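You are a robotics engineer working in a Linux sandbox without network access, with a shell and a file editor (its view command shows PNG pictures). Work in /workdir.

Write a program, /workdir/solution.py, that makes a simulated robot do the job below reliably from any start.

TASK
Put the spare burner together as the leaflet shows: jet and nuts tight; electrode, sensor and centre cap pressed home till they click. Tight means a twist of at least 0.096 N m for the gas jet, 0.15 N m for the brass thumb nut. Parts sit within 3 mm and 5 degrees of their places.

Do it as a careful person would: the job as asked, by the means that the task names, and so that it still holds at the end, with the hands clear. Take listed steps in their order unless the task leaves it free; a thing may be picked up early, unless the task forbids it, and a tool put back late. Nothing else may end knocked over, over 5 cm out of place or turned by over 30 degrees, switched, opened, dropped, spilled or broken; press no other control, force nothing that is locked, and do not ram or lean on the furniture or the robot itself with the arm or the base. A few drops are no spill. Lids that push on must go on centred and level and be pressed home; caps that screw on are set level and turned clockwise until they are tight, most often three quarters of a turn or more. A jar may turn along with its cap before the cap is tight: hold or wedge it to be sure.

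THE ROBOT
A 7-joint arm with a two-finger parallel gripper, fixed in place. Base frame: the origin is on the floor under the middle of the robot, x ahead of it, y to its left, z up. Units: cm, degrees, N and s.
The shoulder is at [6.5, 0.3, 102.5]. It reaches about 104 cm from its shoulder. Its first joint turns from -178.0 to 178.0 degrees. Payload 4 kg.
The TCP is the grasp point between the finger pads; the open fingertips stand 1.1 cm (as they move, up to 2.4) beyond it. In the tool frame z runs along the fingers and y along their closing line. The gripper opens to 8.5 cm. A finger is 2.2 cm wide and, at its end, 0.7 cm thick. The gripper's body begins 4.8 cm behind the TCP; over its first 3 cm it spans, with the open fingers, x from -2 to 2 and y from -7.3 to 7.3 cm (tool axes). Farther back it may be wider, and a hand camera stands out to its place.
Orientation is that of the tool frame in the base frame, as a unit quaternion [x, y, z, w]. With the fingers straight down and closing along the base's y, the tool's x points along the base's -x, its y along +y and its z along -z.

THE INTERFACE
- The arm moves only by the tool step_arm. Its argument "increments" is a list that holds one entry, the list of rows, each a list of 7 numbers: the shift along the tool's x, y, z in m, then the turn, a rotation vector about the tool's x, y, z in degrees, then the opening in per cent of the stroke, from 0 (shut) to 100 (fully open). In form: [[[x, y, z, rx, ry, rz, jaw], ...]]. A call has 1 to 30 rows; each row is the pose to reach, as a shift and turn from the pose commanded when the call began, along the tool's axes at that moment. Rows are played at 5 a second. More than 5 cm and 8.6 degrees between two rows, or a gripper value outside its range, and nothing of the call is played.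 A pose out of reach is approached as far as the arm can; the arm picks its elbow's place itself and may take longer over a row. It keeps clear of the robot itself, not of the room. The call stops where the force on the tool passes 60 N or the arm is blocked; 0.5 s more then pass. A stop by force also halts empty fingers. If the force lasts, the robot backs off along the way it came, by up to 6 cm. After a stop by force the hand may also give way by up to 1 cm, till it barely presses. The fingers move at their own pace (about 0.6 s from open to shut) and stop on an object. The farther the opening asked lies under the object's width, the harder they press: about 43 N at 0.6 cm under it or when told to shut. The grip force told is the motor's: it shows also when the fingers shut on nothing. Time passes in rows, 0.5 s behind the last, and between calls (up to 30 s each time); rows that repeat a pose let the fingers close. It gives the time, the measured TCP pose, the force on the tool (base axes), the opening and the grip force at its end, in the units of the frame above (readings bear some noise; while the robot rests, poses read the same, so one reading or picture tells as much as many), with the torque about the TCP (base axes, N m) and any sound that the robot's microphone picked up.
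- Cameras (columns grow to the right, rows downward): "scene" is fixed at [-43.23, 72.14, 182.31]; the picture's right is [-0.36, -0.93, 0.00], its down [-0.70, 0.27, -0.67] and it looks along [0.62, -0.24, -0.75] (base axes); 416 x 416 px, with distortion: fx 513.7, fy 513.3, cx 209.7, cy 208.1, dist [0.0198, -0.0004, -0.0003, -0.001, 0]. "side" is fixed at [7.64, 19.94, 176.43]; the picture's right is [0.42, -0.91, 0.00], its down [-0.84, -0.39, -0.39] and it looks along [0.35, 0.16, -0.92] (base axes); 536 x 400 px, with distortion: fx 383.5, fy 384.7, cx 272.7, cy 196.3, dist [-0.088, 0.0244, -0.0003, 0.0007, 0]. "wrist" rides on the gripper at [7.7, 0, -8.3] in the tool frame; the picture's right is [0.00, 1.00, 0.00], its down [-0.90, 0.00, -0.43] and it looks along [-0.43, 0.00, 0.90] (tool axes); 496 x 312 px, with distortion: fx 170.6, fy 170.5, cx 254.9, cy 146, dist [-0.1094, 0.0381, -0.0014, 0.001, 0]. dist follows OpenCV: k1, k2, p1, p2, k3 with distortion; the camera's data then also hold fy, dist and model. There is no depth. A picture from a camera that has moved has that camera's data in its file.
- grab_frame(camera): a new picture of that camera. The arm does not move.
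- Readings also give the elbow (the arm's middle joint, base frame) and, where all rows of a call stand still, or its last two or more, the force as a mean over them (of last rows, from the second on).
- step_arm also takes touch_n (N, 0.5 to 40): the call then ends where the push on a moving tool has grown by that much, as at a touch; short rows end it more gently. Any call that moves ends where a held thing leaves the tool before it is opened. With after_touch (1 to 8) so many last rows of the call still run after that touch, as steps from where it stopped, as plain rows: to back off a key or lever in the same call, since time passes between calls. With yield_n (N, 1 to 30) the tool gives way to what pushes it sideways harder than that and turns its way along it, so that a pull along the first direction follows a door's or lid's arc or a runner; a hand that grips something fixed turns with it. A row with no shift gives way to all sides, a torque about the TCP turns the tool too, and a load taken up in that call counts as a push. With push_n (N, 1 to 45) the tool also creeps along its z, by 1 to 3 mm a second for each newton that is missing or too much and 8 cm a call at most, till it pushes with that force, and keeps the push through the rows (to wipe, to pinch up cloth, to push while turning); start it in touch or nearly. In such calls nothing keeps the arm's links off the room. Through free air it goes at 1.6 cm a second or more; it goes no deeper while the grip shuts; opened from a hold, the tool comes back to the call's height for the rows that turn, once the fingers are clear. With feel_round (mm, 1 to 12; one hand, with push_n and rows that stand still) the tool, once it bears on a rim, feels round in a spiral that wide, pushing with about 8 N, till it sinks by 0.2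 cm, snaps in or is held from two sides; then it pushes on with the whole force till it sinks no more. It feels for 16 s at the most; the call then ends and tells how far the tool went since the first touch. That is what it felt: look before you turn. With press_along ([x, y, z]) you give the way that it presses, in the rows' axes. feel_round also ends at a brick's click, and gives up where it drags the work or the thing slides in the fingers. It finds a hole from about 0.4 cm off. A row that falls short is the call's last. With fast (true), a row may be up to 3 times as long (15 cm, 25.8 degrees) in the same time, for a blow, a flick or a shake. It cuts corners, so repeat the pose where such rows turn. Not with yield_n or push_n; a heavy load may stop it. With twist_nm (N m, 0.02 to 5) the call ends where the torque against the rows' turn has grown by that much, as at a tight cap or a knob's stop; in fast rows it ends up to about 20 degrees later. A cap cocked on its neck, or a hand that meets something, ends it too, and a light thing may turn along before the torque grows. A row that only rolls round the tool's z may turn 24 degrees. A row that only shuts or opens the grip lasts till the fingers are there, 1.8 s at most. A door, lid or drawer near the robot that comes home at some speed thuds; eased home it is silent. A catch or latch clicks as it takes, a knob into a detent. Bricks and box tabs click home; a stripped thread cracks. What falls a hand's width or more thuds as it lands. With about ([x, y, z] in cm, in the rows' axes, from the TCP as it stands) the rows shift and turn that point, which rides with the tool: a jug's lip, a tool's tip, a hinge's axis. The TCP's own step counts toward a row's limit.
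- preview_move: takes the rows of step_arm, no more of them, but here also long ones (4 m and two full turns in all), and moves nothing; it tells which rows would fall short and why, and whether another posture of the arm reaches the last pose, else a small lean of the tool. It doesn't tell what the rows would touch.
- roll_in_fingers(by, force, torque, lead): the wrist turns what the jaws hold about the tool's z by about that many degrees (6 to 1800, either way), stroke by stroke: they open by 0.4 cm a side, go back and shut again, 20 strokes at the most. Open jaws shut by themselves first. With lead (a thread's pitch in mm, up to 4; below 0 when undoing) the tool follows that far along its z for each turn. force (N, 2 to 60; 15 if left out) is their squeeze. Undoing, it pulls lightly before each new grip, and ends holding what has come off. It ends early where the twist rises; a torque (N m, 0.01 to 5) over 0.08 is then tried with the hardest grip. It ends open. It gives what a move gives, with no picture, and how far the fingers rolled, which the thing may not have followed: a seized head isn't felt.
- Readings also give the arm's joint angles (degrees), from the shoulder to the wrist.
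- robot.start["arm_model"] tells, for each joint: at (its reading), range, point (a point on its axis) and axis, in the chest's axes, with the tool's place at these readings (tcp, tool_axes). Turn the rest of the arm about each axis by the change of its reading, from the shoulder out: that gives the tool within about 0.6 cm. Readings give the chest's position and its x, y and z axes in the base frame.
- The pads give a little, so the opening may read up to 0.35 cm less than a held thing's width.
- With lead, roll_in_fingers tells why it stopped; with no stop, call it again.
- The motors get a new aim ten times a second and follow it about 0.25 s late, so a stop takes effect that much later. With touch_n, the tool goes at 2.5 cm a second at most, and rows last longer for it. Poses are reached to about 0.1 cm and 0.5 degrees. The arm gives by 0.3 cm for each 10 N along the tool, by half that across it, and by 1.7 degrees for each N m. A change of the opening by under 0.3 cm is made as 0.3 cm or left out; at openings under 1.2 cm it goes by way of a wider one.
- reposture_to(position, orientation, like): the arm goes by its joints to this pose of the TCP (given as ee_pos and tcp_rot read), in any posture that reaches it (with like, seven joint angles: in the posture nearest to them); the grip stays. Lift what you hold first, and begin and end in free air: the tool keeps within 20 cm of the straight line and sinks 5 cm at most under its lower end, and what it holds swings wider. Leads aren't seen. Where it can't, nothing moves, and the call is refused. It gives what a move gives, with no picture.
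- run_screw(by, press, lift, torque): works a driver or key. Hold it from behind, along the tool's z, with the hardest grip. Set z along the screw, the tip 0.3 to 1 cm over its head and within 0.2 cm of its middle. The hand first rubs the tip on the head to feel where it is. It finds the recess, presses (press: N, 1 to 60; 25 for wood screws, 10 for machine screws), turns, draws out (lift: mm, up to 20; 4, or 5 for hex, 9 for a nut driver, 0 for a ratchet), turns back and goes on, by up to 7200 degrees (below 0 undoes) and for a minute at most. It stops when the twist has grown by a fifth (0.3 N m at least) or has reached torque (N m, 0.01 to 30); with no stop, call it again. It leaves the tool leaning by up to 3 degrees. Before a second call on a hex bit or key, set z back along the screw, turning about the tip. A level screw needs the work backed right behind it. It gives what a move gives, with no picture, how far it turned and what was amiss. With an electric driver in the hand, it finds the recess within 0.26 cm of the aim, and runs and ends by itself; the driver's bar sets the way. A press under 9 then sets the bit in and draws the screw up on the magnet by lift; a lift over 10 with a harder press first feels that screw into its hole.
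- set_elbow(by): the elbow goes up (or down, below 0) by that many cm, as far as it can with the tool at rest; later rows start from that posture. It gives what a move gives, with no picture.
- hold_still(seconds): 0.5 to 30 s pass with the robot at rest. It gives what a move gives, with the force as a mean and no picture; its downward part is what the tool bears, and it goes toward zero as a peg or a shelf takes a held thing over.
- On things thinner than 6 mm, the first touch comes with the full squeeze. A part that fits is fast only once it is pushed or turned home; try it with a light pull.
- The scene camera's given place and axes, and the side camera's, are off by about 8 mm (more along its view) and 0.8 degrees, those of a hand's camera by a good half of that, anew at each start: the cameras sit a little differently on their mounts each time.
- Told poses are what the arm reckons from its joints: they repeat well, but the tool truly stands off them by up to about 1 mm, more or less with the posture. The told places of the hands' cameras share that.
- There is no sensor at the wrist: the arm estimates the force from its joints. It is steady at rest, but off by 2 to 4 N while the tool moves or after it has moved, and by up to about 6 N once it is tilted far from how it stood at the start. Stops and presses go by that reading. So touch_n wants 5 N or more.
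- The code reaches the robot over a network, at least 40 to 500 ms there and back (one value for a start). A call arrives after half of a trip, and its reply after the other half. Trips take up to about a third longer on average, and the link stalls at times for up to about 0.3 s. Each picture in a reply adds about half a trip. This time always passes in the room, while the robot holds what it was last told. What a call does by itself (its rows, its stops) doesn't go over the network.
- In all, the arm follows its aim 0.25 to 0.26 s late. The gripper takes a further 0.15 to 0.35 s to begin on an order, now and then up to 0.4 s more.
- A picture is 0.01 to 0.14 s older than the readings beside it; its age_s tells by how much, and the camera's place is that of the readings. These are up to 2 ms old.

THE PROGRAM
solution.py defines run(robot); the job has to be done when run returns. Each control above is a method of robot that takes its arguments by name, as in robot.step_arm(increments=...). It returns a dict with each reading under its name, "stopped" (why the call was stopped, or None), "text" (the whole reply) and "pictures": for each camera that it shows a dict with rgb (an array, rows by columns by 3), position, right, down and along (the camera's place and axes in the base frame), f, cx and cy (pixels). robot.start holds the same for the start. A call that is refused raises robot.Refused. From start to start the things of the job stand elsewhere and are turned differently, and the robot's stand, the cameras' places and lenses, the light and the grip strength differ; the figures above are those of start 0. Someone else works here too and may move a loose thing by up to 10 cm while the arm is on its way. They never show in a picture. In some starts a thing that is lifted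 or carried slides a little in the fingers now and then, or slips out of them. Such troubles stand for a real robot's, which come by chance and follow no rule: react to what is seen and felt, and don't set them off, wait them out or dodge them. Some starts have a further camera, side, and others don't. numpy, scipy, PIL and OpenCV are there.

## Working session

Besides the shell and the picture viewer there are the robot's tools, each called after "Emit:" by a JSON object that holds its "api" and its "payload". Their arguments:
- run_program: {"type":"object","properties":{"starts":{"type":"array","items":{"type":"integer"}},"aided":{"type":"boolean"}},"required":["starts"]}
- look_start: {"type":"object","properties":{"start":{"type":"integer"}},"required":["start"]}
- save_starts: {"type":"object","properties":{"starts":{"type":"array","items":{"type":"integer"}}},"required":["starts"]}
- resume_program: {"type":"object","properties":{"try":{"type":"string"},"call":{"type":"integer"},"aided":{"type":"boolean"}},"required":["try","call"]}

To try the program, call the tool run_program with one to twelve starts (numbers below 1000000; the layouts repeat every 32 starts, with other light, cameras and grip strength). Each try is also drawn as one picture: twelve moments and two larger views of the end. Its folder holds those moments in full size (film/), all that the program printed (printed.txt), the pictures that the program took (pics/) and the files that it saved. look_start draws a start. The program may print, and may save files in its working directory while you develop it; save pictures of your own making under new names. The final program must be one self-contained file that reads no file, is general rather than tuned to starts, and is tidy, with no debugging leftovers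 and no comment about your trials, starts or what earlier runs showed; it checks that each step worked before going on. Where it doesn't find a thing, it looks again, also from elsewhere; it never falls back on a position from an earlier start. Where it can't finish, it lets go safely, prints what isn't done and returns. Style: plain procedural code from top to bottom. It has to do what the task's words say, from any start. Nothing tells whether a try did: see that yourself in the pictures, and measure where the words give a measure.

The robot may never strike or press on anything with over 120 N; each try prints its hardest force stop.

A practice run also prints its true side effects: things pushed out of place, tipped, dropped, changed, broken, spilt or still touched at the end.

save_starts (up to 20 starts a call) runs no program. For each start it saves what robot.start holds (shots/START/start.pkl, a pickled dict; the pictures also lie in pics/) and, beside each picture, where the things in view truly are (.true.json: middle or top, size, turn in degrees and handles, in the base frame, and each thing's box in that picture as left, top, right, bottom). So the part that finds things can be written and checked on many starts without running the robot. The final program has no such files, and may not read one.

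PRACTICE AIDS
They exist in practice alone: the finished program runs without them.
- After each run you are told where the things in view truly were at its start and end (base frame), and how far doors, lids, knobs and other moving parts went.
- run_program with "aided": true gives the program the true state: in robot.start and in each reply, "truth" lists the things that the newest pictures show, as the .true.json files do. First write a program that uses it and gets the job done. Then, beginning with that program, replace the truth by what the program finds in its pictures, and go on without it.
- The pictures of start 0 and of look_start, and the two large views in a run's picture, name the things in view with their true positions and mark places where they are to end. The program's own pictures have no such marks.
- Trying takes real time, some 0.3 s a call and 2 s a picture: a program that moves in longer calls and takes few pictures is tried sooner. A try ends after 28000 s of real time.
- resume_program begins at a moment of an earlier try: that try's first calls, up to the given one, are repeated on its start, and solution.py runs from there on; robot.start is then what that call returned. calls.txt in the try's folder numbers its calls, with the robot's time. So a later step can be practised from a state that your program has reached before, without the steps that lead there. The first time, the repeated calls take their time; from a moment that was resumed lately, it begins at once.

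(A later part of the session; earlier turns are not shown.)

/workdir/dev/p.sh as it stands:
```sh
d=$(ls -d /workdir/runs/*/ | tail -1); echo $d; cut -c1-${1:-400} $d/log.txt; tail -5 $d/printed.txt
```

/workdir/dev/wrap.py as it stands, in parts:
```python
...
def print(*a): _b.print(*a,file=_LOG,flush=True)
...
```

Emit:
{"api": "run_program", "payload": {"starts": [0,5], "aided": true}}

```text
start 0: the program ran to its end; ended at 76 s after 57 calls; force stops 0; side effects: none; picture: runs/015_start0/film.png
truly, at the start (base frame, cm): air sleeve middle [64.0, 45.5, 75.4], turned 147.0 degrees; burner ring middle [21.5, 63.2, 75.5], turned 30.0 degrees; spark guard middle [38.5, 25.9, 77.1], turned 32.0 degrees; gas jet middle [20.0, 46.4, 74.9], turned -160.0 degrees; centre cap middle [49.1, 19.7, 74.7], turned -156.0 degrees; spark electrode middle [57.8, 38.5, 77.0], turned -9.0 degrees; flame sensor middle [63.3, 37.6, 77.1], turned -9.0 degrees; brass thumb nut middle [18.8, 40.0, 75.1], turned -175.0 degrees; brass thumb nut middle [55.9, 29.4, 75.1], turned 164.0 degrees
truly, at the end (base frame, cm): air sleeve middle [64.0, 45.5, 75.4], turned 147.0 degrees; burner ring middle [21.5, 63.2, 75.5], turned 30.0 degrees; spark guard middle [38.5, 25.9, 77.1], turned 32.0 degrees; gas jet middle [20.0, 46.4, 74.9], turned -160.0 degrees; centre cap middle [49.1, 19.7, 74.7], turned -156.0 degrees; spark electrode middle [57.8, 38.5, 77.0], turned -9.0 degrees; flame sensor middle [63.3, 37.6, 77.1], turned -9.0 degrees; brass thumb nut middle [18.8, 40.0, 75.1], turned -175.0 degrees; brass thumb nut middle [55.9, 29.4, 75.1], turned 164.0 degrees; probe holder middle [60.6, 38.0, 75.0], turned -9.0 degrees; burner pan middle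 [39.7, 48.4, 76.5], turned -45.0 degrees

start 5: the program ran to its end; ended at 72 s after 42 calls; force stops 0; side effects: none; picture: runs/015_start5/film.png
truly, at the start (base frame, cm): air sleeve middle [45.2, -20.6, 75.4], turned -59.0 degrees; burner ring middle [51.1, 25.7, 75.5], turned -11.0 degrees; spark guard middle [37.4, -11.8, 77.1], turned -55.0 degrees; gas jet middle [34.7, -6.9, 74.9], turned -155.0 degrees; centre cap middle [34.1, -19.2, 74.7], turned 54.0 degrees; spark electrode middle [61.4, -17.0, 77.0], turned -61.0 degrees; flame sensor middle [64.1, -21.9, 77.1], turned -61.0 degrees; brass thumb nut middle [30.2, -3.3, 75.1], turned -88.0 degrees; brass thumb nut middle [32.3, 22.2, 75.1], turned 27.0 degrees
truly, at the end (base frame, cm): air sleeve middle [45.2, -20.6, 75.4], turned -59.0 degrees; burner ring middle [51.1, 25.7, 75.5], turned -11.0 degrees; spark guard middle [37.4, -11.8, 77.1], turned -55.0 degrees; gas jet middle [34.7, -6.9, 74.9], turned -155.0 degrees; centre cap middle [34.1, -19.2, 74.7], turned 54.0 degrees; spark electrode middle [61.4, -17.0, 77.0], turned -61.0 degrees; flame sensor middle [64.1, -21.9, 77.1], turned -61.0 degrees; brass thumb nut middle [30.2, -3.3, 75.1], turned -88.0 degrees; brass thumb nut middle [32.3, 22.2, 75.1], turned 27.0 degrees; probe holder middle [62.7, -19.4, 75.0], turned -61.0 degrees; burner pan middle [51.7, 2.6, 76.5], turned -90.0 degrees; burner leaflet middle [75.6, 20.6, 87.3], turned -90.0 degrees
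```

```bash
cd /workdir; ls runs | tail -2; sh dev/p.sh 200 | grep -v pic; tail -1 runs/*_start0/log.txt
```

```text
015_start0
015_start5
/workdir/runs/015_start5/
  #1 repo  t=12.4 p=[43.48, 2.47, 107.04] h=83.1 F=[0.3, -0.7, -1.4] Mz=-0.03 o=8.53 g=0.1 q3,7=-5,79 
  #3 step  t=15.0 p=[52.14, 3.12, 90.89] h=90.4 F=[-0.7, -0.8, -1.4] Mz=0.0 o=8.53 g=0.1 q3,7=-3,85 
  #5 step  t=17.3 p=[51.64, 2.61, 82.47] h=90.4 F=[0.4, -0.4, 0.1] Mz=0.07 o=8.53 g=0.1 q3,7=-3,85 
  #7 step  t=19.9 p=[51.66, 2.7, 82.51] h=0.2 F=[1.4, -0.5, -0.2] Mz=0.1 o=8.53 g=0.1 q3,7=63,43 
  #8 step  t=21.0 p=[51.57, 2.62, 82.51] h=0.5 F=[1.1, 0.0, -1.3] Mz=0.08 o=8.53 g=0.1 q3,7=63,43 
  #10 step  t=24.0 p=[51.65, 2.58, 82.49] h=270.0 F=[-0.1, 0.3, -1.1] Mz=-0.02 o=8.53 g=0.0 q3,7=81,-39 
  #11 step  t=25.1 p=[51.5, 2.57, 82.49] h=-89.2 F=[-0.1, 0.2, -0.9] Mz=-0.03 o=8.53 g=0.1 q3,7=80,-38 
  #13 step  t=27.2 p=[51.56, 2.62, 91.06] h=-89.8 F=[-0.2, -0.3, -1.4] Mz=-0.07 o=8.53 g=0.2 q3,7=87,-43 
mount [ 0.031 -0.24  -0.165 -0.676  0.167  0.073] pan [5.1715e+01 2.6140e+00 3.2000e-02]
  #15 step  t=31.0 p=[47.82, -17.44, 94.0] h=-89.7 F=[-0.1, 0.0, -1.1] Mz=-0.02 o=8.53 g=0.1 q3,7=85,-21 
  #17 step  t=33.2 p=[47.76, -5.39, 94.01] h=-89.9 F=[0.1, -1.3, -0.9] Mz=0.03 o=8.53 g=0.1 q3,7=91,-32 
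  #19 step  t=35.6 p=[47.66, 6.61, 93.94] h=-89.9 F=[0.1, -1.1, -0.6] Mz=-0.05 o=8.53 g=0.0 q3,7=94,-46 
  #21 step  t=37.9 p=[47.64, 18.64, 93.99] h=-89.8 F=[-0.4, -1.2, -1.4] Mz=0.01 o=8.53 g=0.2 q3,7=94,-63 
  #23 step  t=40.8 p=[47.69, 30.54, 94.02] h=-90.0 F=[0.1, -1.9, 0.0] Mz=0.05 o=8.53 g=0.1 q3,7=92,-80 
  #25 step  t=44.4 p=[51.03, 25.73, 81.17] h=-90.0 F=[0.4, -0.9, -0.5] Mz=0.0 o=7.04 g=0.0 q3,7=84,-69 
  #27 step  t=47.8 p=[32.24, 22.22, 80.21] h=-90.0 F=[0.1, -0.7, -0.5] Mz=0.24 o=7.01 g=0.1 q3,7=90,-57 
  #29 step  t=51.5 p=[30.22, -3.34, 80.17] h=-89.8 F=[0.0, -1.0, -1.1] Mz=0.18 o=7.01 g=0.0 q3,7=85,-0 
  #31 step  t=54.4 p=[34.73, -6.9, 79.76] h=-89.9 F=[-0.4, -1.5, -1.3] Mz=0.06 o=7.01 g=0.1 q3,7=80,-2 
  #33 step  t=57.0 p=[37.42, -11.77, 84.16] h=-89.9 F=[0.4, -0.5, 0.0] Mz=0.19 o=7.01 g=0.0 q3,7=83,-7 
  #35 step  t=60.3 p=[61.42, -17.02, 83.53] h=-89.9 F=[0.4, -0.6, -0.9] Mz=0.08 o=7.04 g=0.0 q3,7=72,-35 
  #37 step  t=64.6 p=[34.17, -19.2, 79.35] h=-89.8 F=[-0.9, 0.5, -0.5] Mz=0.07 o=7.01 g=0.0 q3,7=74,11 
  #39 step  t=67.5 p=[45.27, -20.63, 80.8] h=-89.8 F=[0.0, -0.4, 0.0] Mz=0.13 o=7.01 g=0.0 q3,7=73,-8 
  #41 step  t=71.4 p=[64.08, -21.96, 83.71] h=-89.9 F=[0.5, -0.4, -1.1] Mz=0.05 o=7.01 g=0.0 q3,7=70,-37 
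real 92.28484749794006 cpu 4.151986715
real 104.06483030319214 cpu 6.739851293
```

```bash
cd /workdir; ls; ls src dev runs; cat src/10_head.py src/20_cam.py src/22_edges.py
```

```text
dev
pics
runs
shots
solution.py
src
start0
dev:
base.py
build.py
cal1.py
cal3.npy
geo.py
lib.py
m_scene0.png
m_scene1.png
m_side0.png
m_side1.png
main_data.py
mont.py
p.sh
prof.py
t_pan.py
tr.py
v.png
wrap.py

runs:
002_start1
004_start3
005_start3
006_start3
007_start3
008_start3
009_start3
010_start3
011_start3
012_start3
013_start3
014_start3
015_start0
015_start5

src:
10_head.py
20_cam.py
22_edges.py
25_arm.py
30_pan.py
"""Put the spare burner together as its leaflet shows.

Lengths are in cm, angles in degrees, forces in N. A heading is the direction,
seen from above, in which the tool's x axis (the side of the hand camera) points.
"""
import cv2
import numpy as np
from scipy.ndimage import map_coordinates
from scipy.optimize import least_squares
from scipy.spatial.transform import Rotation

BENCH = 74.0                       # height of the bench top
UP = np.array([0.0, 0.0, 1.0])
SHOULDER = np.array([6.5, 0.3])
STROKE = 8.52
CAMERA_ON_TOOL = np.array([7.7, 0.0, -8.3])
CAMERA_AXES_ON_TOOL = np.array([[0.0, 1.0, 0.0], [-0.9018, 0.0, -0.4321], [-0.4321, 0.0, 0.9018]]).T

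# The pan; heights count from the bench.
PAN_RADIUS, PAN_RIM, PAN_FLOOR = 10.52, 2.0, 0.9
SOCKET_OUT, SOCKET_RADIUS, SOCKET_TOP = 7.8, 1.1, 2.75
POST_OUT, POST_TOP, STUD_TOP = 8.2, 3.8, 5.0

S = {}                             # what the program knows at the moment


class GiveUp(Exception):
    """The job can't be carried on."""


# ---------------------------------------------------------------- geometry and cameras

def unit(v):
    return v / np.maximum(np.linalg.norm(v, axis=-1, keepdims=True), 1e-9)


def level(angle):
    """The level unit vector with this heading."""
    a = np.radians(angle)
    return np.stack([np.cos(a), np.sin(a), np.zeros_like(a)], -1)


def heading_of(v):
    return float(np.degrees(np.arctan2(v[1], v[0])))


def wrap(angle, period=360.0):
    return (angle + period / 2) % period - period / 2


def at(place, height):
    """The point at this height over the bench, straight over or under place."""
    return np.array([place[0], place[1], BENCH + height])


def gap(a, b):
    """Distance seen from above."""
    return float(np.hypot(a[0] - b[0], a[1] - b[1]))


def turn(vector):
    return Rotation.from_rotvec(vector, degrees=True).as_matrix()


def fingertip(opening):
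    """How far the fingertips stand beyond the TCP at this opening."""
    return float(np.sqrt(5.7 ** 2 - (opening / 2 - 0.55) ** 2) - 3.23)


def camera(picture, opening=None):
    """A picture with its lens and pose. The opening is given for the hand camera alone."""
    left, _, right = np.linalg.svd(np.column_stack([picture["right"], picture["down"], picture["along"]]))
    rgb = picture["rgb"].astype(np.float32)
    cam = {"told": (np.array(picture["position"], float), left @ right),
           "lens": np.array([[picture["f"], 0, picture["cx"]],
                             [0, picture.get("fy", picture["f"]), picture["cy"]], [0, 0, 1]], float),
           "dist": np.array(picture.get("dist", np.zeros(5)), float),
           "rgb": cv2.GaussianBlur(rgb, (0, 0), 0.6),
           "free": np.ones(rgb.shape[:2], np.uint8)}
    cam["origin"], cam["axes"] = cam["told"]
    if opening is not None:
        cam["tool"] = cam["axes"] @ CAMERA_AXES_ON_TOOL.T
        cam["tcp"] = cam["origin"] - cam["tool"] @ CAMERA_ON_TOOL
        remount(cam, S["mount"])
        cam["free"] = clear_of_hand(cam, opening)
    return cam


def remount(cam, mount):
    """Correct the told pose by how the camera truly sits: a shift and a turn in its own axes."""
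    origin, axes = cam["told"]
    cam["origin"], cam["axes"] = origin + axes @ mount[:3], axes @ turn(mount[3:6])


def project(cam, points):
    """Pixels of points; those far outside the field of view come out as NaN."""
    q = (points - cam["origin"]) @ cam["axes"]
    depth = np.where(q[..., 2] > 0.5, q[..., 2], np.nan)
    x, y = q[..., 0] / depth, q[..., 1] / depth
    r = x * x + y * y
    k1, k2, p1, p2, k3 = cam["dist"]
    scale = np.where(r < 4.0, 1 + r * (k1 + r * (k2 + r * k3)), np.nan)
    lens = cam["lens"]
    return np.stack([lens[0, 0] * (x * scale + 2 * p1 * x * y + p2 * (r + 2 * x * x)) + lens[0, 2],
                     lens[1, 1] * (y * scale + 2 * p2 * x * y + p1 * (r + 2 * y * y)) + lens[1, 2]], -1)


def hand_boxes(opening):
    """Boxes that hold the gripper, as lower and upper corners in the tool frame."""
    tip, inner = fingertip(opening), opening / 2
    boxes = [([-2.1, -4.0, -9.0], [2.1, 4.0, -4.7]), ([-3.9, -4.0, -12.0], [3.9, 4.0, -6.2])]
    for low, high in (([-1.15, inner - 0.05, tip - 3.9], [1.15, inner + 0.8, tip + 0.05]),
                      ([-1.5, inner + 0.2, tip - 4.6], [1.5, inner + 1.7, tip - 3.3]),
                      ([-2.0, min(inner, 0.6 + 0.35 * inner), -8.0], [2.0, inner + 2.6, tip - 5.0]),
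                      ([-1.5, inner + 0.5, -8.0], [1.5, max(inner + 3.3, 6.2), tip - 4.8])):
        boxes += [(low, high), ([low[0], -high[1], low[2]], [high[0], -low[1], high[2]])]
    return np.array(boxes)


def clear_of_hand(cam, opening):
    """The mask of the hand camera's pixels that the gripper doesn't cover."""
    rows, columns = cam["rgb"].shape[:2]
    pixels = np.stack(np.meshgrid(np.arange(0.5, columns, 2), np.arange(0.5, rows, 2)), -1)
    flat = cv2.undistortPoints(pixels.reshape(-1, 1, 2), cam["lens"], cam["dist"]).reshape(-1, 2)
    rays = np.column_stack([flat, np.ones(len(flat))]) @ cam["axes"].T @ cam["tool"] + 1e-9
    eye = (cam["origin"] - cam["tcp"]) @ cam["tool"]
    covered = np.zeros(len(rays), bool)
    for low, high in hand_boxes(opening):
        a, b = (low - eye) / rays, (high - eye) / rays
        covered |= np.maximum(np.minimum(a, b).max(1), 0) < np.maximum(a, b).min(1)
    free = cv2.resize((~covered).reshape(pixels.shape[:2]).astype(np.uint8), (columns, rows),
                      interpolation=cv2.INTER_NEAREST)
    return cv2.erode(free, np.ones((3, 3), np.uint8))


def sample(cam, pixels, image=None):
    """Colours at a two-dimensional array of pixels, and whether these show the room."""
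    where = np.nan_to_num(pixels, nan=-9.0).astype(np.float32)
    seen = cv2.remap(cam["free"], where, None, cv2.INTER_NEAREST) > 0
    image = cam["rgb"] if image is None else image
    return cv2.remap(image, where, None, cv2.INTER_LINEAR, borderMode=cv2.BORDER_REPLICATE), seen


def level_grid(centre, reach, cell, height):
    steps = np.arange(-round(reach / cell), round(reach / cell) + 1) * cell
    x, y = np.meshgrid(centre[0] + steps, centre[1] + steps)
    return np.stack([x, y, np.full(x.shape, BENCH + height)], -1)


# ---------------------------------------------------------------- fitting outlines to edges
# An outline is a pair of arrays: points on a thing's edges, and the edges' directions there.

def circle(centre, radius, axis=UP, count=24):
    first = unit(np.cross(axis, [0.8, 0.36, 0.48]))
    second = np.cross(axis, first)
    a = np.arange(count)[:, None] * 2 * np.pi / count
    return centre + radius * (np.cos(a) * first + np.sin(a) * second), np.cos(a) * second - np.sin(a) * first


def joined(outlines):
    return tuple(np.concatenate(arrays) for arrays in zip(*outlines))


def edge_normals(cam, points, directions):
    """The outline's pixels and its normals in the picture; round a circle seen from above these point out."""
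    pixels = project(cam, points)
    along = unit(project(cam, points + 0.02 * directions) - pixels)
    return pixels, np.stack([-along[..., 1], along[..., 0]], -1)


def find_edges(cam, outline, span, contrast=None):
    """Search up to span pixels across an outline for the picture's edges.

    contrast gives for each point the change of colour expected along the normal; without it
    any change counts. Returns the edges' pixels, the normals and how much each is to be trusted.
    """
    pixels, normals = edge_normals(cam, *outline)
    steps = np.arange(-span - 1, span + 1.01, 0.25)
    across = np.nan_to_num(pixels[:, None] + normals[:, None] * steps[:, None], nan=-9.0)
    colour = np.stack([map_coordinates(cam["rgb"][..., c], [across[..., 1], across[..., 0]], order=1)
                       for c in range(3)], -1)
    change, steps = colour[:, 4:] - colour[:, :-4], steps[2:-2]
    strength = np.linalg.norm(change, axis=2) if contrast is None else (change * contrast[:, None]).sum(2)
    peak = np.zeros(strength.shape, bool)
    peak[:, 2:-2] = (strength[:, 2:-2] >= strength[:, 1:-3]) & (strength[:, 2:-2] > strength[:, 3:-1])
    merit = np.sqrt(np.maximum(strength, 0)) * peak * np.exp(-0.5 * (steps / (0.8 * span)) ** 2)
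    k, i = np.clip(merit.argmax(1), 2, len(steps) - 3), np.arange(len(pixels))
    before, top, after = strength[i, k - 2], strength[i, k], strength[i, k + 2]
    offset = steps[k] + 0.25 * np.clip((before - after) / np.minimum(before - 2 * top + after, -1e-6), -1, 1)
    trust = np.clip((top - 2) / 8, 0, 1) * peak[i, k] * sample(cam, across)[1].all(1)
    return np.nan_to_num(pixels + normals * offset[:, None]), np.nan_to_num(normals), trust


def edge_misses(cam, points, edges):
    """How far across their edges the points lie, in pixels, weighted by trust."""
    pixels, normals, trust = edges
    return np.nan_to_num(((project(cam, points) - pixels) * normals).sum(1)) * trust
```

```bash
cd /workdir; cat src/25_arm.py src/30_pan.py; cat dev/build.py dev/wrap.py dev/main_data.py dev/lib.py dev/p.sh dev/geo.py
```

```text
# ---------------------------------------------------------------- moving the arm
# A pose is [x, y, z, heading, pitch]. The pitch turns the tool about its closing line: above 0
# the fingers point toward the camera's side. The heading isn't wrapped, as the wrist has its ends.

def tool_axes(heading, pitch=0.0):
    x = level(heading)
    return np.column_stack([x, np.cross(-UP, x), -UP]) @ turn([0, pitch, 0])


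def measured():
    """The TCP and the tool's axes as last read."""
    return np.array(S["reading"]["ee_pos"], float), Rotation.from_quat(S["reading"]["tcp_rot"]).as_matrix()


def outward(place):
    """The heading from the shoulder to a place."""
    return heading_of(np.array(place[:2]) - SHOULDER)


def take_reading(reply):
    S["reading"] = reply
    S["heard"] += [line for line in reply["text"].splitlines() if line.startswith("heard")]
    return reply


def resync():
    """Take the measured pose for the commanded one."""
    tcp, axes = measured()
    guess = outward(tcp) + S["reading"]["joint angles"][6]
    heading = guess + wrap(heading_of(axes[:, 1]) + 90 - guess)
    pitch = np.degrees(np.arctan2(axes[:, 2] @ level(heading), -axes[2, 2]))
    S["aim"], S["pose"] = (tcp, axes), np.array([*tcp, heading, pitch])


def play(poses, openings, **options):
    """Run one call through these poses; True if it got to the last one."""
    origin, axes = S["aim"]
    rows = []
    for pose, opening in zip(poses, openings):
        spin = Rotation.from_matrix(axes.T @ tool_axes(*pose[3:])).as_rotvec(degrees=True)
        rows.append([*((pose[:3] - origin) @ axes / 100), *spin, np.clip(100 * opening / STROKE, 0, 100)])
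    reply = take_reading(S["robot"].step_arm(increments=[np.array(rows).tolist()], **options))
    S["opening"] = openings[-1]
    tcp, now = measured()
    goal, goal_axes = poses[-1][:3], tool_axes(*poses[-1][3:])
    miss = Rotation.from_matrix(goal_axes.T @ now).as_rotvec(degrees=True)
    arrived = not reply["stopped"] and np.linalg.norm(tcp - goal) < 0.6 and np.linalg.norm(miss) < 3
    if arrived and "push_n" not in options:
        # The joints settle a little off each time, so the reading only nudges the reckoning.
        S["aim"], S["pose"] = (goal + 0.25 * (tcp - goal), goal_axes @ turn(0.25 * miss)), poses[-1].copy()
    else:
        resync()
    return arrived


def move(*waypoints, opening=None, pace=4.0, **options):
    """Go through waypoints at pace cm a row; what a waypoint leaves out stays as it is."""
    opening = S["opening"] if opening is None else opening
    poses, last = [], S["pose"]
    for waypoint in waypoints:
        goal = np.concatenate([waypoint, last[len(waypoint):]])
        count = int(max(np.linalg.norm(goal[:3] - last[:3]) / pace, np.linalg.norm(goal[3:] - last[3:]) / 7.5)) + 1
        poses += list(np.linspace(last, goal, count + 1)[1:])
        last = goal
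    for first in range(0, len(poses), 22):
        batch = poses[first:first + 22]
        if not play(batch, [opening] * len(batch), **options):
            return False
    return True


def spin_to(heading):
    """Roll the upright tool where it stands, which goes faster than turning on the way."""
    for _ in range(3):
        change = S["pose"][3] - heading
        if abs(change) < 30:
            break
        change = np.clip(change, -170, 170)
        count = int(abs(change) / 23) + 1
        rows = [[0, 0, 0, 0, 0, change * (k + 1) / count, 100 * S["opening"] / STROKE] for k in range(count)]
        reply = take_reading(S["robot"].step_arm(increments=[np.array(rows, float).tolist()]))
        resync()
        if reply["stopped"]:
            return False
    return True


def set_fingers(opening):
    play([S["pose"]] * 2, [opening] * 2)
    return S["reading"]["opening"]


def stand_tall(place, heading):
    """Go by the joints to a high pose with the elbow straight up."""
    like = [outward(place), 20, 0, 90, 0, 70, heading - outward(place)]
    try:
        take_reading(S["robot"].reposture_to(
            position=[float(v) for v in place], like=[float(v) for v in like],
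            orientation=Rotation.from_matrix(tool_axes(heading)).as_quat().tolist()))
        resync()
    except S["robot"].Refused:
        move([*S["pose"][:2], max(S["pose"][2], place[2])], [*place, heading, 0.0])


def look(name="wrist"):
    picture = S["robot"].grab_frame(camera=name)["pictures"][name]
    return camera(picture, S["reading"]["opening"] if name == "wrist" else None)


# ---------------------------------------------------------------- finding the pan

def spot_pan(cam, centre, reach):
    """Look for a dark disc on a light ground that bears an orange and a white socket.

    Returns a score and the pose: the middle's x and y and the heading of the orange socket.
    """
    cell = 0.5
    grid = level_grid(centre, reach + 14, cell, 1.2)
    rgb, seen = sample(cam, project(cam, grid))
    light, seen = np.log(rgb.mean(2) + 8), seen.astype(np.float32)
    x, y = np.meshgrid(np.arange(-28, 29) * cell, np.arange(-28, 29) * cell)
    radius, sector = np.hypot(x, y), np.floor(np.arctan2(y, x) * 4 / np.pi) % 8

    def mean_over(mask):
        kernel = (mask / mask.sum()).astype(np.float32)
        share = cv2.filter2D(seen, -1, kernel, borderType=cv2.BORDER_CONSTANT)
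        total = cv2.filter2D(light * seen, -1, kernel, borderType=cv2.BORDER_CONSTANT)
        return total / np.maximum(share, 1e-3), share > 0.5

    steps = []
    for k in range(8):
        outside, ok_out = mean_over((sector == k) & (radius > 11.3) & (radius < 13))
        inside, ok_in = mean_over((sector == k) & (radius > 7.5) & (radius < 9.7))
        steps.append(np.where(ok_out & ok_in, np.clip(outside - inside, -1, 1.2), 0))
    steps = np.sort(steps, 0)
    disc = (steps[1:5].mean(0) + steps.mean(0)) / 2
    peaks = np.argwhere((disc == cv2.dilate(disc, np.ones((9, 9), np.uint8))) & (disc > 0.1))
    best = (0.0, None)
    for row, column in sorted(peaks, key=lambda p: -disc[p[0], p[1]])[:6]:
        middle = at(grid[row, column], SOCKET_TOP - 0.3)
        angles = np.arange(0.0, 360.0, 2.0)
        band = middle + level(angles)[:, None] * np.linspace(SOCKET_OUT - 1, SOCKET_OUT + 1, 5)[:, None]
        colour, visible = sample(cam, project(cam, band))
        colour = np.log(colour + 12)
        colour = (colour - np.median(colour, (0, 1))) * visible[..., None]
        orange = (colour[..., 0] - colour[..., 2]).mean(1)
        white = np.roll(colour.min(2).mean(1), len(angles) // 2)
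        pair = np.minimum(orange, 2 * white) + 0.3 * (orange + white)
        pair = sum(np.roll(pair, k) for k in range(-2, 3)) / 5
        score = float(disc[row, column] * min(pair.max(), 1.0))
        if score > best[0]:
            best = (score, np.array([middle[0], middle[1], angles[pair.argmax()]]))
    return best


def on_pan(out, left, height, pan=None):
    """A point given from the pan's middle: out toward the orange socket, and to the left of that."""
    pan = S["pan"] if pan is None else pan
    return at(pan, height) + out * level(pan[2]) + left * level(pan[2] + 90)


def pan_outline(pan):
    """The rim and the sockets' tops."""
    return joined([circle(at(pan, PAN_RIM), PAN_RADIUS, count=72)]
                  + [circle(on_pan(out, 0, SOCKET_TOP, pan), SOCKET_RADIUS) for out in (SOCKET_OUT, -SOCKET_OUT)])


PAN_CONTRAST = np.array([[0.58, 0.58, 0.58]] * 72 + [[-0.9, -0.4, 0.0]] * 24 + [[-0.58, -0.58, -0.58]] * 24)


def trace_pan(cam, pan, spans=(7, 4, 2.5, 1.5)):
    """Fit the pan to one picture. Returns its pose there, the edges, and the share of them that fit."""
    fit = np.array([*pan, 0.0])
    for span in spans:
        points, directions = pan_outline(fit)
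        edges = find_edges(cam, (points + fit[3] * UP, directions), span, PAN_CONTRAST)
        result = least_squares(lambda x: np.append(edge_misses(cam, pan_outline(x)[0] + x[3] * UP, edges), x[3]),
                               fit, loss="soft_l1", f_scale=0.1 * span + 0.15, max_nfev=15)
        fit = result.x
    good = (np.abs(result.fun[:-1]) < 0.7) & (edges[2] > 0.5)
    return fit[:3], edges, float(good.mean())


def calibrate(views, pan):
    """Fit the pan's pose and how the hand camera sits on its mount to several pictures of the pan."""
    traced = [(cam, edges) for cam, (_, edges, share) in ((cam, trace_pan(cam, pan)) for cam in views) if share > 0.4]
    if len(traced) < len(views) - 1:
        return False

    def misses(x):
        rows = [x[:3] / 2, x[3:6] / 3, x[9:] * 12]
        for k, (cam, edges) in enumerate(traced):
            remount(cam, x[:6])
            rows.append(edge_misses(cam, pan_outline(x[6:9])[0] + x[9 + 3 * k:12 + 3 * k], edges))
        return np.concatenate(rows)

    x = np.concatenate([S["mount"], pan, np.zeros(3 * len(traced))])
    for _ in range(2):
        x = least_squares(misses, x, loss="soft_l1", f_scale=0.4, max_nfev=30).x
        for cam in views:
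            remount(cam, x[:6])
        traced = [(cam, trace_pan(cam, x[6:9], (2, 1.5))[1]) for cam, _ in traced]
    S["mount"], S["pan"] = x[:6], x[6:9]
    return np.abs(x[9:]).max() < 0.15


def find_pan():
    """Find the pan from afar, then measure it from several sides with the hand camera."""
    start = S["robot"].start
    sightings = [spot_pan(camera(picture, start["opening"] if name == "wrist" else None), (40, 15), 70)
                 for name, picture in start["pictures"].items()]
    leads = [pan for score, pan in sorted(sightings, key=lambda s: -s[0]) if score > 0.25]
    leads += [np.array([*(SHOULDER + 55 * level(angle)[:2]), angle]) for angle in (45, 10, 80, -25, -60)]
    for lead in leads:
        lookout = at(lead, 33) - 8 * level(outward(lead))
        stand_tall(lookout, outward(lead) + 80)
        score, pan = spot_pan(look(), lookout, 35)
        if score < 0.3:
            continue
        views = []
        for height, heading in ((17, 90), (8.5, 90), (8.5, 0), (8.5, -90), (17, -90)):
            if views:
                spin_to(pan[2] + heading)
            move([*at(pan, height), pan[2] + heading, 0.0], opening=STROKE)
            views.append(look())
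            if len(views) == 1:
                closer = spot_pan(views[0], pan, 6)[1]
                pan = trace_pan(views[0], pan if closer is None else closer)[0]
        if calibrate(views, pan):
            return views
        move(at(pan, 30))
    raise GiveUp("the burner pan wasn't found")
import sys; sys.path.insert(0,'/workdir/dev'); from lib import *
a=sys.argv[1:]
s=core(89 if any('main' in x for x in a) else 99)
for f in a: s+=open('/workdir/dev/'+f+'.py').read()
open('/workdir/solution.py','w').write(s); compile(s,'s','exec')

import pickle as _pk, builtins as _b, time as _t
_LOG=open('log.txt','w'); _PICS=[]
def print(*a): _b.print(*a,file=_LOG,flush=True)
class _Spy:
    def __init__(s,r): s.r=r; s.start=r.start; s.Refused=r.Refused; s.truth={}; s.n=0; s.see(r.start); s.last=r.start
    def see(s,rep):
        if rep.get('truth'): s.now=rep['truth']
    def __getattr__(s,name):
        f=getattr(s.r,name)
        def call(**k):
            rep=f(**k); s.n+=1; s.see(rep)
            if 'ee_pos' in rep:
                s.last=l=rep; R=Rotation.from_quat(l['tcp_rot']).as_matrix()
                ex=[t for t in l['text'].split('\n') if t.split(':')[0] not in ('time_s','ee_pos','tcp_rot','ft_force','wrist_torque','opening','gripper_force','joint angles','elbow','chest position','chest axes',"joints allow a turn about the tool's z of",'mean force')]
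                print(f"  #{s.n} {name[:4]} {({a:b for a,b in k.items() if a not in('increments','like','orientation','position')}) or ''} t={l['time_s']} p={l['ee_pos']} h={heading_of(R[:,1])+90:.1f} F={l['ft_force']} Mz={l['wrist_torque'][2]} o={l['opening']} g={l['gripper_force']} q3,7={l['joint angles'][2]:.0f},{l['joint angles'][6]:.0f} {ex or ''}".replace("the force on the tool changed by as much as was asked; the commanded pose now lies on the row's line, as far along as the tool got",'TOUCH'))
            for n,p in (rep.get('pictures') or {}).items():
                _PICS.append(dict(n=s.n,cam=n,tag=S.get('tag'),pic=p,reading={a:b for a,b in s.last.items() if a not in('pictures','text','truth')},truth=rep.get('truth'),mount=S.get('mount'),pan=S.get('pan'),state=_pk.loads(_pk.dumps({a:S.get(a) for a in ('held','places','fitted')}))))
                print(f"  #{s.n} pic[{len(_PICS)-1}] {n} {S.get('tag')}")
            return rep
        return call
_run=run
def run(robot):
    t=_t.time(); spy=_Spy(robot)
    try: _run(spy)
    finally:
        _pk.dump(dict(pics=_PICS,start_truth=robot.start.get('truth'),mount=S.get('mount'),pan=S.get('pan')),open('log.pkl','wb')); print('real',_t.time()-t,'cpu',_t.process_time())

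def run(robot):
    S.update(robot=robot, reading=robot.start, heard=[], mount=np.zeros(6), opening=STROKE); resync()
    S['tag']='cal'; find_pan(); print('mount',S['mount'].round(3),'pan',S['pan'].round(3))
    S['tag']='survey'; h=S['pan'][2]
    T={}
    for left in (-20,-8,4,16,28,40)[:5]:
        move([*on_pan(-4,left,20),h-90]); look()
        for t in robot.now: T[(t['name'],tuple(t['centre']))]=t
    for (name,c),t in sorted(T.items(),key=lambda kv:-(np.array(kv[0][1])-on_pan(0,0,0))@level(h+90)):
        if name not in ('air sleeve','burner ring','spark guard','gas jet','centre cap','spark electrode','flame sensor','brass thumb nut'): continue
        S['tag']=name
        move([*S['pose'][:2],BENCH+11.5],[*at(c,11.5),h-90],[*at(c,t['foot_top_z'][1]-BENCH+4),h-90],opening=7); look()
import glob,os
def core(upto=99):
    return ''.join(open(f).read() for f in sorted(glob.glob('/workdir/src/*.py')) if int(os.path.basename(f)[:2])<=upto)
d=$(ls -d /workdir/runs/*/ | tail -1); echo $d; cut -c1-${1:-400} $d/log.txt; tail -5 $d/printed.txt
import numpy as np, cv2
from scipy.spatial.transform import Rotation as Rot
from scipy.ndimage import map_coordinates, gaussian_filter
from scipy.optimize import least_squares
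class Cam:
    def __init__(s,pic,cal=np.zeros(6)):
        R=np.column_stack([pic['right'],pic['down'],pic['along']]); u,_,v=np.linalg.svd(R); s.R0=u@v
        s.p0=np.array(pic['position'],float); s.K=np.array([[pic['f'],0,pic['cx']],[0,pic.get('fy',pic['f']),pic['cy']],[0,0,1.]]); s.d=np.array(pic.get('dist',[0]*5),float); s.rgb=pic['rgb']; s.set(cal)
    def set(s,cal):
        s.p=s.p0+s.R0@cal[:3]; s.R=s.R0@Rot.from_rotvec(cal[3:6],degrees=True).as_matrix(); return s
    def proj(s,P):
        q=(np.asarray(P,float)-s.p)@s.R; x=q[...,0]/q[...,2]; y=q[...,1]/q[...,2]; r=x*x+y*y; k1,k2,p1,p2,k3=s.d
        f=1+r*(k1+r*(k2+r*k3))
        return np.stack([s.K[0,0]*(x*f+2*p1*x*y+p2*(r+2*x*x))+s.K[0,2],s.K[1,1]*(y*f+p1*(r+2*y*y)+2*p2*x*y)+s.K[1,2]],-1)
    def back(s,uv,z):
        n=cv2.undistortPointsIter(np.array(uv,float).reshape(-1,1,2),s.K,s.d,None,None,(3,50,1e-9)).reshape(-1,2)
        d=np.c_[n,np.ones(len(n))]@s.R.T
        return s.p+d*((z-s.p[2])/d[:,2:])
def circ(c,r,z,n=48):
    a=np.arange(n)*2*np.pi/n; return np.c_[c[0]+r*np.cos(a),c[1]+r*np.sin(a),np.full(n,z)]
def vert(cam,c,half=3,z0=73.5,z1=80.5,s=60):
    """picture resampled on the upright plane through c that faces the camera"""
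    h=np.array(c[:2])-cam.p[:2]; h/=np.linalg.norm(h); t=np.array([h[1],-h[0]])
    u,z=np.meshgrid(np.arange(-half,half,1/s),np.arange(z1,z0,-1/s))
    P=np.stack([c[0]+u*t[0],c[1]+u*t[1],z],-1); uv=cam.proj(P).astype(np.float32)
    im=cv2.remap(cam.rgb[:,:,::-1].copy(),uv[...,0],uv[...,1],cv2.INTER_CUBIC)
    im=(255*(im/255.)**0.7).astype(np.uint8)
    for k in np.arange(74,z1,.5):
        y=int((z1-k)*s); cv2.line(im,(0,y),(20 if k%1==0 else 10,y),(0,0,255),1)
        if k%1==0: cv2.putText(im,str(int(k-74)),(22,y+4),0,.4,(0,0,255),1)
        cv2.circle(im,(int(half*s),y),1,(0,0,255),-1)
    return im
def edges(cam,P,T,span,sign=None,sig=0.6):
    """P: model points, T: points a little outward. Returns found pixel, normal, strength"""
    uv=cam.proj(P); t=np.roll(uv,-1,0)-np.roll(uv,1,0); n=np.c_[t[:,1],-t[:,0]]; n/=np.linalg.norm(n,axis=1)[:,None]
    n*=np.sign(((cam.proj(T)-uv)*n).sum(1))[:,None]
    s=np.arange(-span-1,span+1.01,.25); X=uv[:,None]+n[:,None]*s[None,:,None]
    if not hasattr(cam,'sm'): cam.sm=gaussian_filter(cam.rgb.astype(float),(sig,sig,0))
    v=np.stack([map_coordinates(cam.sm[...,c],[X[...,1],X[...,0]],order=1,cval=np.nan) for c in range(3)],-1)
    g=v[:,4:]-v[:,:-4]; s=s[2:-2]
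    m=np.linalg.norm(g,axis=2) if sign is None else g@np.array(sign)
    m=np.nan_to_num(m); k=np.clip(m.argmax(1),2,len(s)-3); i=np.arange(len(P))
    a,b,c=m[i,k-2],m[i,k],m[i,k+2]; off=np.clip(.5*(a-c)/np.minimum(a-2*b+c,-1e-6),-1,1)*.5
    return uv+n*(s[k]+off)[:,None],n,b*(np.abs(s[k])<span)
def flat(cam,c,z,half=3,s=60,yaw=0,halfy=None,g=.7):
    halfy=halfy or half
    u,v=np.meshgrid(np.arange(-half,half,1/s),np.arange(halfy,-halfy,-1/s)); a=np.radians(yaw)
    P=np.stack([c[0]+u*np.cos(a)-v*np.sin(a),c[1]+u*np.sin(a)+v*np.cos(a),z+0*u],-1); uv=cam.proj(P).astype(np.float32)
    im=cv2.remap(cam.rgb[:,:,::-1].copy(),uv[...,0],uv[...,1],cv2.INTER_CUBIC)
    im=(255*(im/255.)**g).astype(np.uint8)
    for k in np.arange(-int(half),half,1.):
        cv2.circle(im,(int((half+k)*s),int(halfy*s)),1,(0,0,255),-1); cv2.circle(im,(int(half*s),int((halfy+k)*s)),1,(0,0,255),-1)
    return im
```

```bash
cd /workdir; cat runs/015_start5/log.txt | cut -c1-220; python3 -c "
import pickle
d=pickle.load(open('runs/015_start5/log.pkl','rb'))
for t in d['pics'][7]['truth']: print(t)
"
```

```text
  #1 repo  t=12.4 p=[43.48, 2.47, 107.04] h=83.1 F=[0.3, -0.7, -1.4] Mz=-0.03 o=8.53 g=0.1 q3,7=-5,79 
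  #2 pic[0] wrist cal
  #3 step  t=15.0 p=[52.14, 3.12, 90.89] h=90.4 F=[-0.7, -0.8, -1.4] Mz=0.0 o=8.53 g=0.1 q3,7=-3,85 
  #4 pic[1] wrist cal
  #5 step  t=17.3 p=[51.64, 2.61, 82.47] h=90.4 F=[0.4, -0.4, 0.1] Mz=0.07 o=8.53 g=0.1 q3,7=-3,85 
  #6 pic[2] wrist cal
  #7 step  t=19.9 p=[51.66, 2.7, 82.51] h=0.2 F=[1.4, -0.5, -0.2] Mz=0.1 o=8.53 g=0.1 q3,7=63,43 
  #8 step  t=21.0 p=[51.57, 2.62, 82.51] h=0.5 F=[1.1, 0.0, -1.3] Mz=0.08 o=8.53 g=0.1 q3,7=63,43 
  #9 pic[3] wrist cal
  #10 step  t=24.0 p=[51.65, 2.58, 82.49] h=270.0 F=[-0.1, 0.3, -1.1] Mz=-0.02 o=8.53 g=0.0 q3,7=81,-39 
  #11 step  t=25.1 p=[51.5, 2.57, 82.49] h=-89.2 F=[-0.1, 0.2, -0.9] Mz=-0.03 o=8.53 g=0.1 q3,7=80,-38 
  #12 pic[4] wrist cal
  #13 step  t=27.2 p=[51.56, 2.62, 91.06] h=-89.8 F=[-0.2, -0.3, -1.4] Mz=-0.07 o=8.53 g=0.2 q3,7=87,-43 
  #14 pic[5] wrist cal
mount [ 0.031 -0.24  -0.165 -0.676  0.167  0.073] pan [5.1715e+01 2.6140e+00 3.2000e-02]
  #15 step  t=31.0 p=[47.82, -17.44, 94.0] h=-89.7 F=[-0.1, 0.0, -1.1] Mz=-0.02 o=8.53 g=0.1 q3,7=85,-21 
  #16 pic[6] wrist survey
  #17 step  t=33.2 p=[47.76, -5.39, 94.01] h=-89.9 F=[0.1, -1.3, -0.9] Mz=0.03 o=8.53 g=0.1 q3,7=91,-32 
  #18 pic[7] wrist survey
  #19 step  t=35.6 p=[47.66, 6.61, 93.94] h=-89.9 F=[0.1, -1.1, -0.6] Mz=-0.05 o=8.53 g=0.0 q3,7=94,-46 
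  #20 pic[8] wrist survey
  #21 step  t=37.9 p=[47.64, 18.64, 93.99] h=-89.8 F=[-0.4, -1.2, -1.4] Mz=0.01 o=8.53 g=0.2 q3,7=94,-63 
  #22 pic[9] wrist survey
  #23 step  t=40.8 p=[47.69, 30.54, 94.02] h=-90.0 F=[0.1, -1.9, 0.0] Mz=0.05 o=8.53 g=0.1 q3,7=92,-80 
  #24 pic[10] wrist survey
  #25 step  t=44.4 p=[51.03, 25.73, 81.17] h=-90.0 F=[0.4, -0.9, -0.5] Mz=0.0 o=7.04 g=0.0 q3,7=84,-69 
  #26 pic[11] wrist burner ring
  #27 step  t=47.8 p=[32.24, 22.22, 80.21] h=-90.0 F=[0.1, -0.7, -0.5] Mz=0.24 o=7.01 g=0.1 q3,7=90,-57 
  #28 pic[12] wrist brass thumb nut
  #29 step  t=51.5 p=[30.22, -3.34, 80.17] h=-89.8 F=[0.0, -1.0, -1.1] Mz=0.18 o=7.01 g=0.0 q3,7=85,-0 
  #30 pic[13] wrist brass thumb nut
  #31 step  t=54.4 p=[34.73, -6.9, 79.76] h=-89.9 F=[-0.4, -1.5, -1.3] Mz=0.06 o=7.01 g=0.1 q3,7=80,-2 
  #32 pic[14] wrist gas jet
  #33 step  t=57.0 p=[37.42, -11.77, 84.16] h=-89.9 F=[0.4, -0.5, 0.0] Mz=0.19 o=7.01 g=0.0 q3,7=83,-7 
  #34 pic[15] wrist spark guard
  #35 step  t=60.3 p=[61.42, -17.02, 83.53] h=-89.9 F=[0.4, -0.6, -0.9] Mz=0.08 o=7.04 g=0.0 q3,7=72,-35 
  #36 pic[16] wrist spark electrode
  #37 step  t=64.6 p=[34.17, -19.2, 79.35] h=-89.8 F=[-0.9, 0.5, -0.5] Mz=0.07 o=7.01 g=0.0 q3,7=74,11 
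  #38 pic[17] wrist centre cap
  #39 step  t=67.5 p=[45.27, -20.63, 80.8] h=-89.8 F=[0.0, -0.4, 0.0] Mz=0.13 o=7.01 g=0.0 q3,7=73,-8 
  #40 pic[18] wrist air sleeve
  #41 step  t=71.4 p=[64.08, -21.96, 83.71] h=-89.9 F=[0.5, -0.4, -1.1] Mz=0.05 o=7.01 g=0.0 q3,7=70,-37 
  #42 pic[19] wrist flame sensor
real 92.28484749794006 cpu 4.151986715
{'name': 'air sleeve', 'centre': [45.2, -20.6, 75.4], 'size': [3.8, 3.8, 2.8], 'yaw': -59.0, 'tilt': 0, 'foot_top_z': [74.0, 76.8]}
{'name': 'burner ring', 'centre': [51.1, 25.7, 75.5], 'size': [18.8, 11.7, 3.1], 'yaw': -11.0, 'tilt': 0, 'foot_top_z': [74.0, 77.1]}
{'name': 'spark guard', 'centre': [37.4, -11.8, 77.1], 'size': [2.9, 2.9, 6.2], 'yaw': -55.0, 'tilt': 0, 'foot_top_z': [74.0, 80.2]}
{'name': 'gas jet', 'centre': [34.7, -6.9, 74.9], 'size': [2.1, 2.4, 1.8], 'yaw': -155.0, 'tilt': 0, 'foot_top_z': [74.0, 75.8]}
{'name': 'centre cap', 'centre': [34.1, -19.2, 74.7], 'size': [4.8, 4.8, 1.4], 'yaw': 54.0, 'tilt': 0, 'foot_top_z': [74.0, 75.4]}
{'name': 'spark electrode', 'centre': [61.4, -17.0, 77.0], 'size': [1.3, 1.3, 4.9], 'yaw': -61.0, 'tilt': 0, 'foot_top_z': [74.6, 79.5]}
{'name': 'flame sensor', 'centre': [64.1, -21.9, 77.1], 'size': [1.3, 1.3, 5.1], 'yaw': -61.0, 'tilt': 0, 'foot_top_z': [74.6, 79.7]}
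{'name': 'brass thumb nut', 'centre': [30.2, -3.3, 75.1], 'size': [2.5, 2.5, 2.2], 'yaw': -88.0, 'tilt': 0, 'foot_top_z': [74.0, 76.2]}
{'name': 'brass thumb nut', 'centre': [32.3, 22.2, 75.1], 'size': [2.5, 2.5, 2.2], 'yaw': 27.0, 'tilt': 0, 'foot_top_z': [74.0, 76.2]}
{'name': 'burner pan', 'centre': [51.7, 2.6, 76.5], 'size': [21.2, 21.2, 5.0], 'yaw': -90.0, 'tilt': 0, 'foot_top_z': [74.0, 79.0]}
{'name': 'probe holder', 'centre': [62.7, -19.4, 75.0], 'size': [11.0, 4.4, 2.0], 'yaw': -61.0, 'tilt': 0, 'foot_top_z': [74.0, 76.0]}
{'name': 'burner leaflet', 'centre': [75.6, 20.6, 87.3], 'size': [42.0, 19.3, 26.5], 'yaw': -90.0, 'tilt': 0, 'foot_top_z': [74.0, 100.5]}
```

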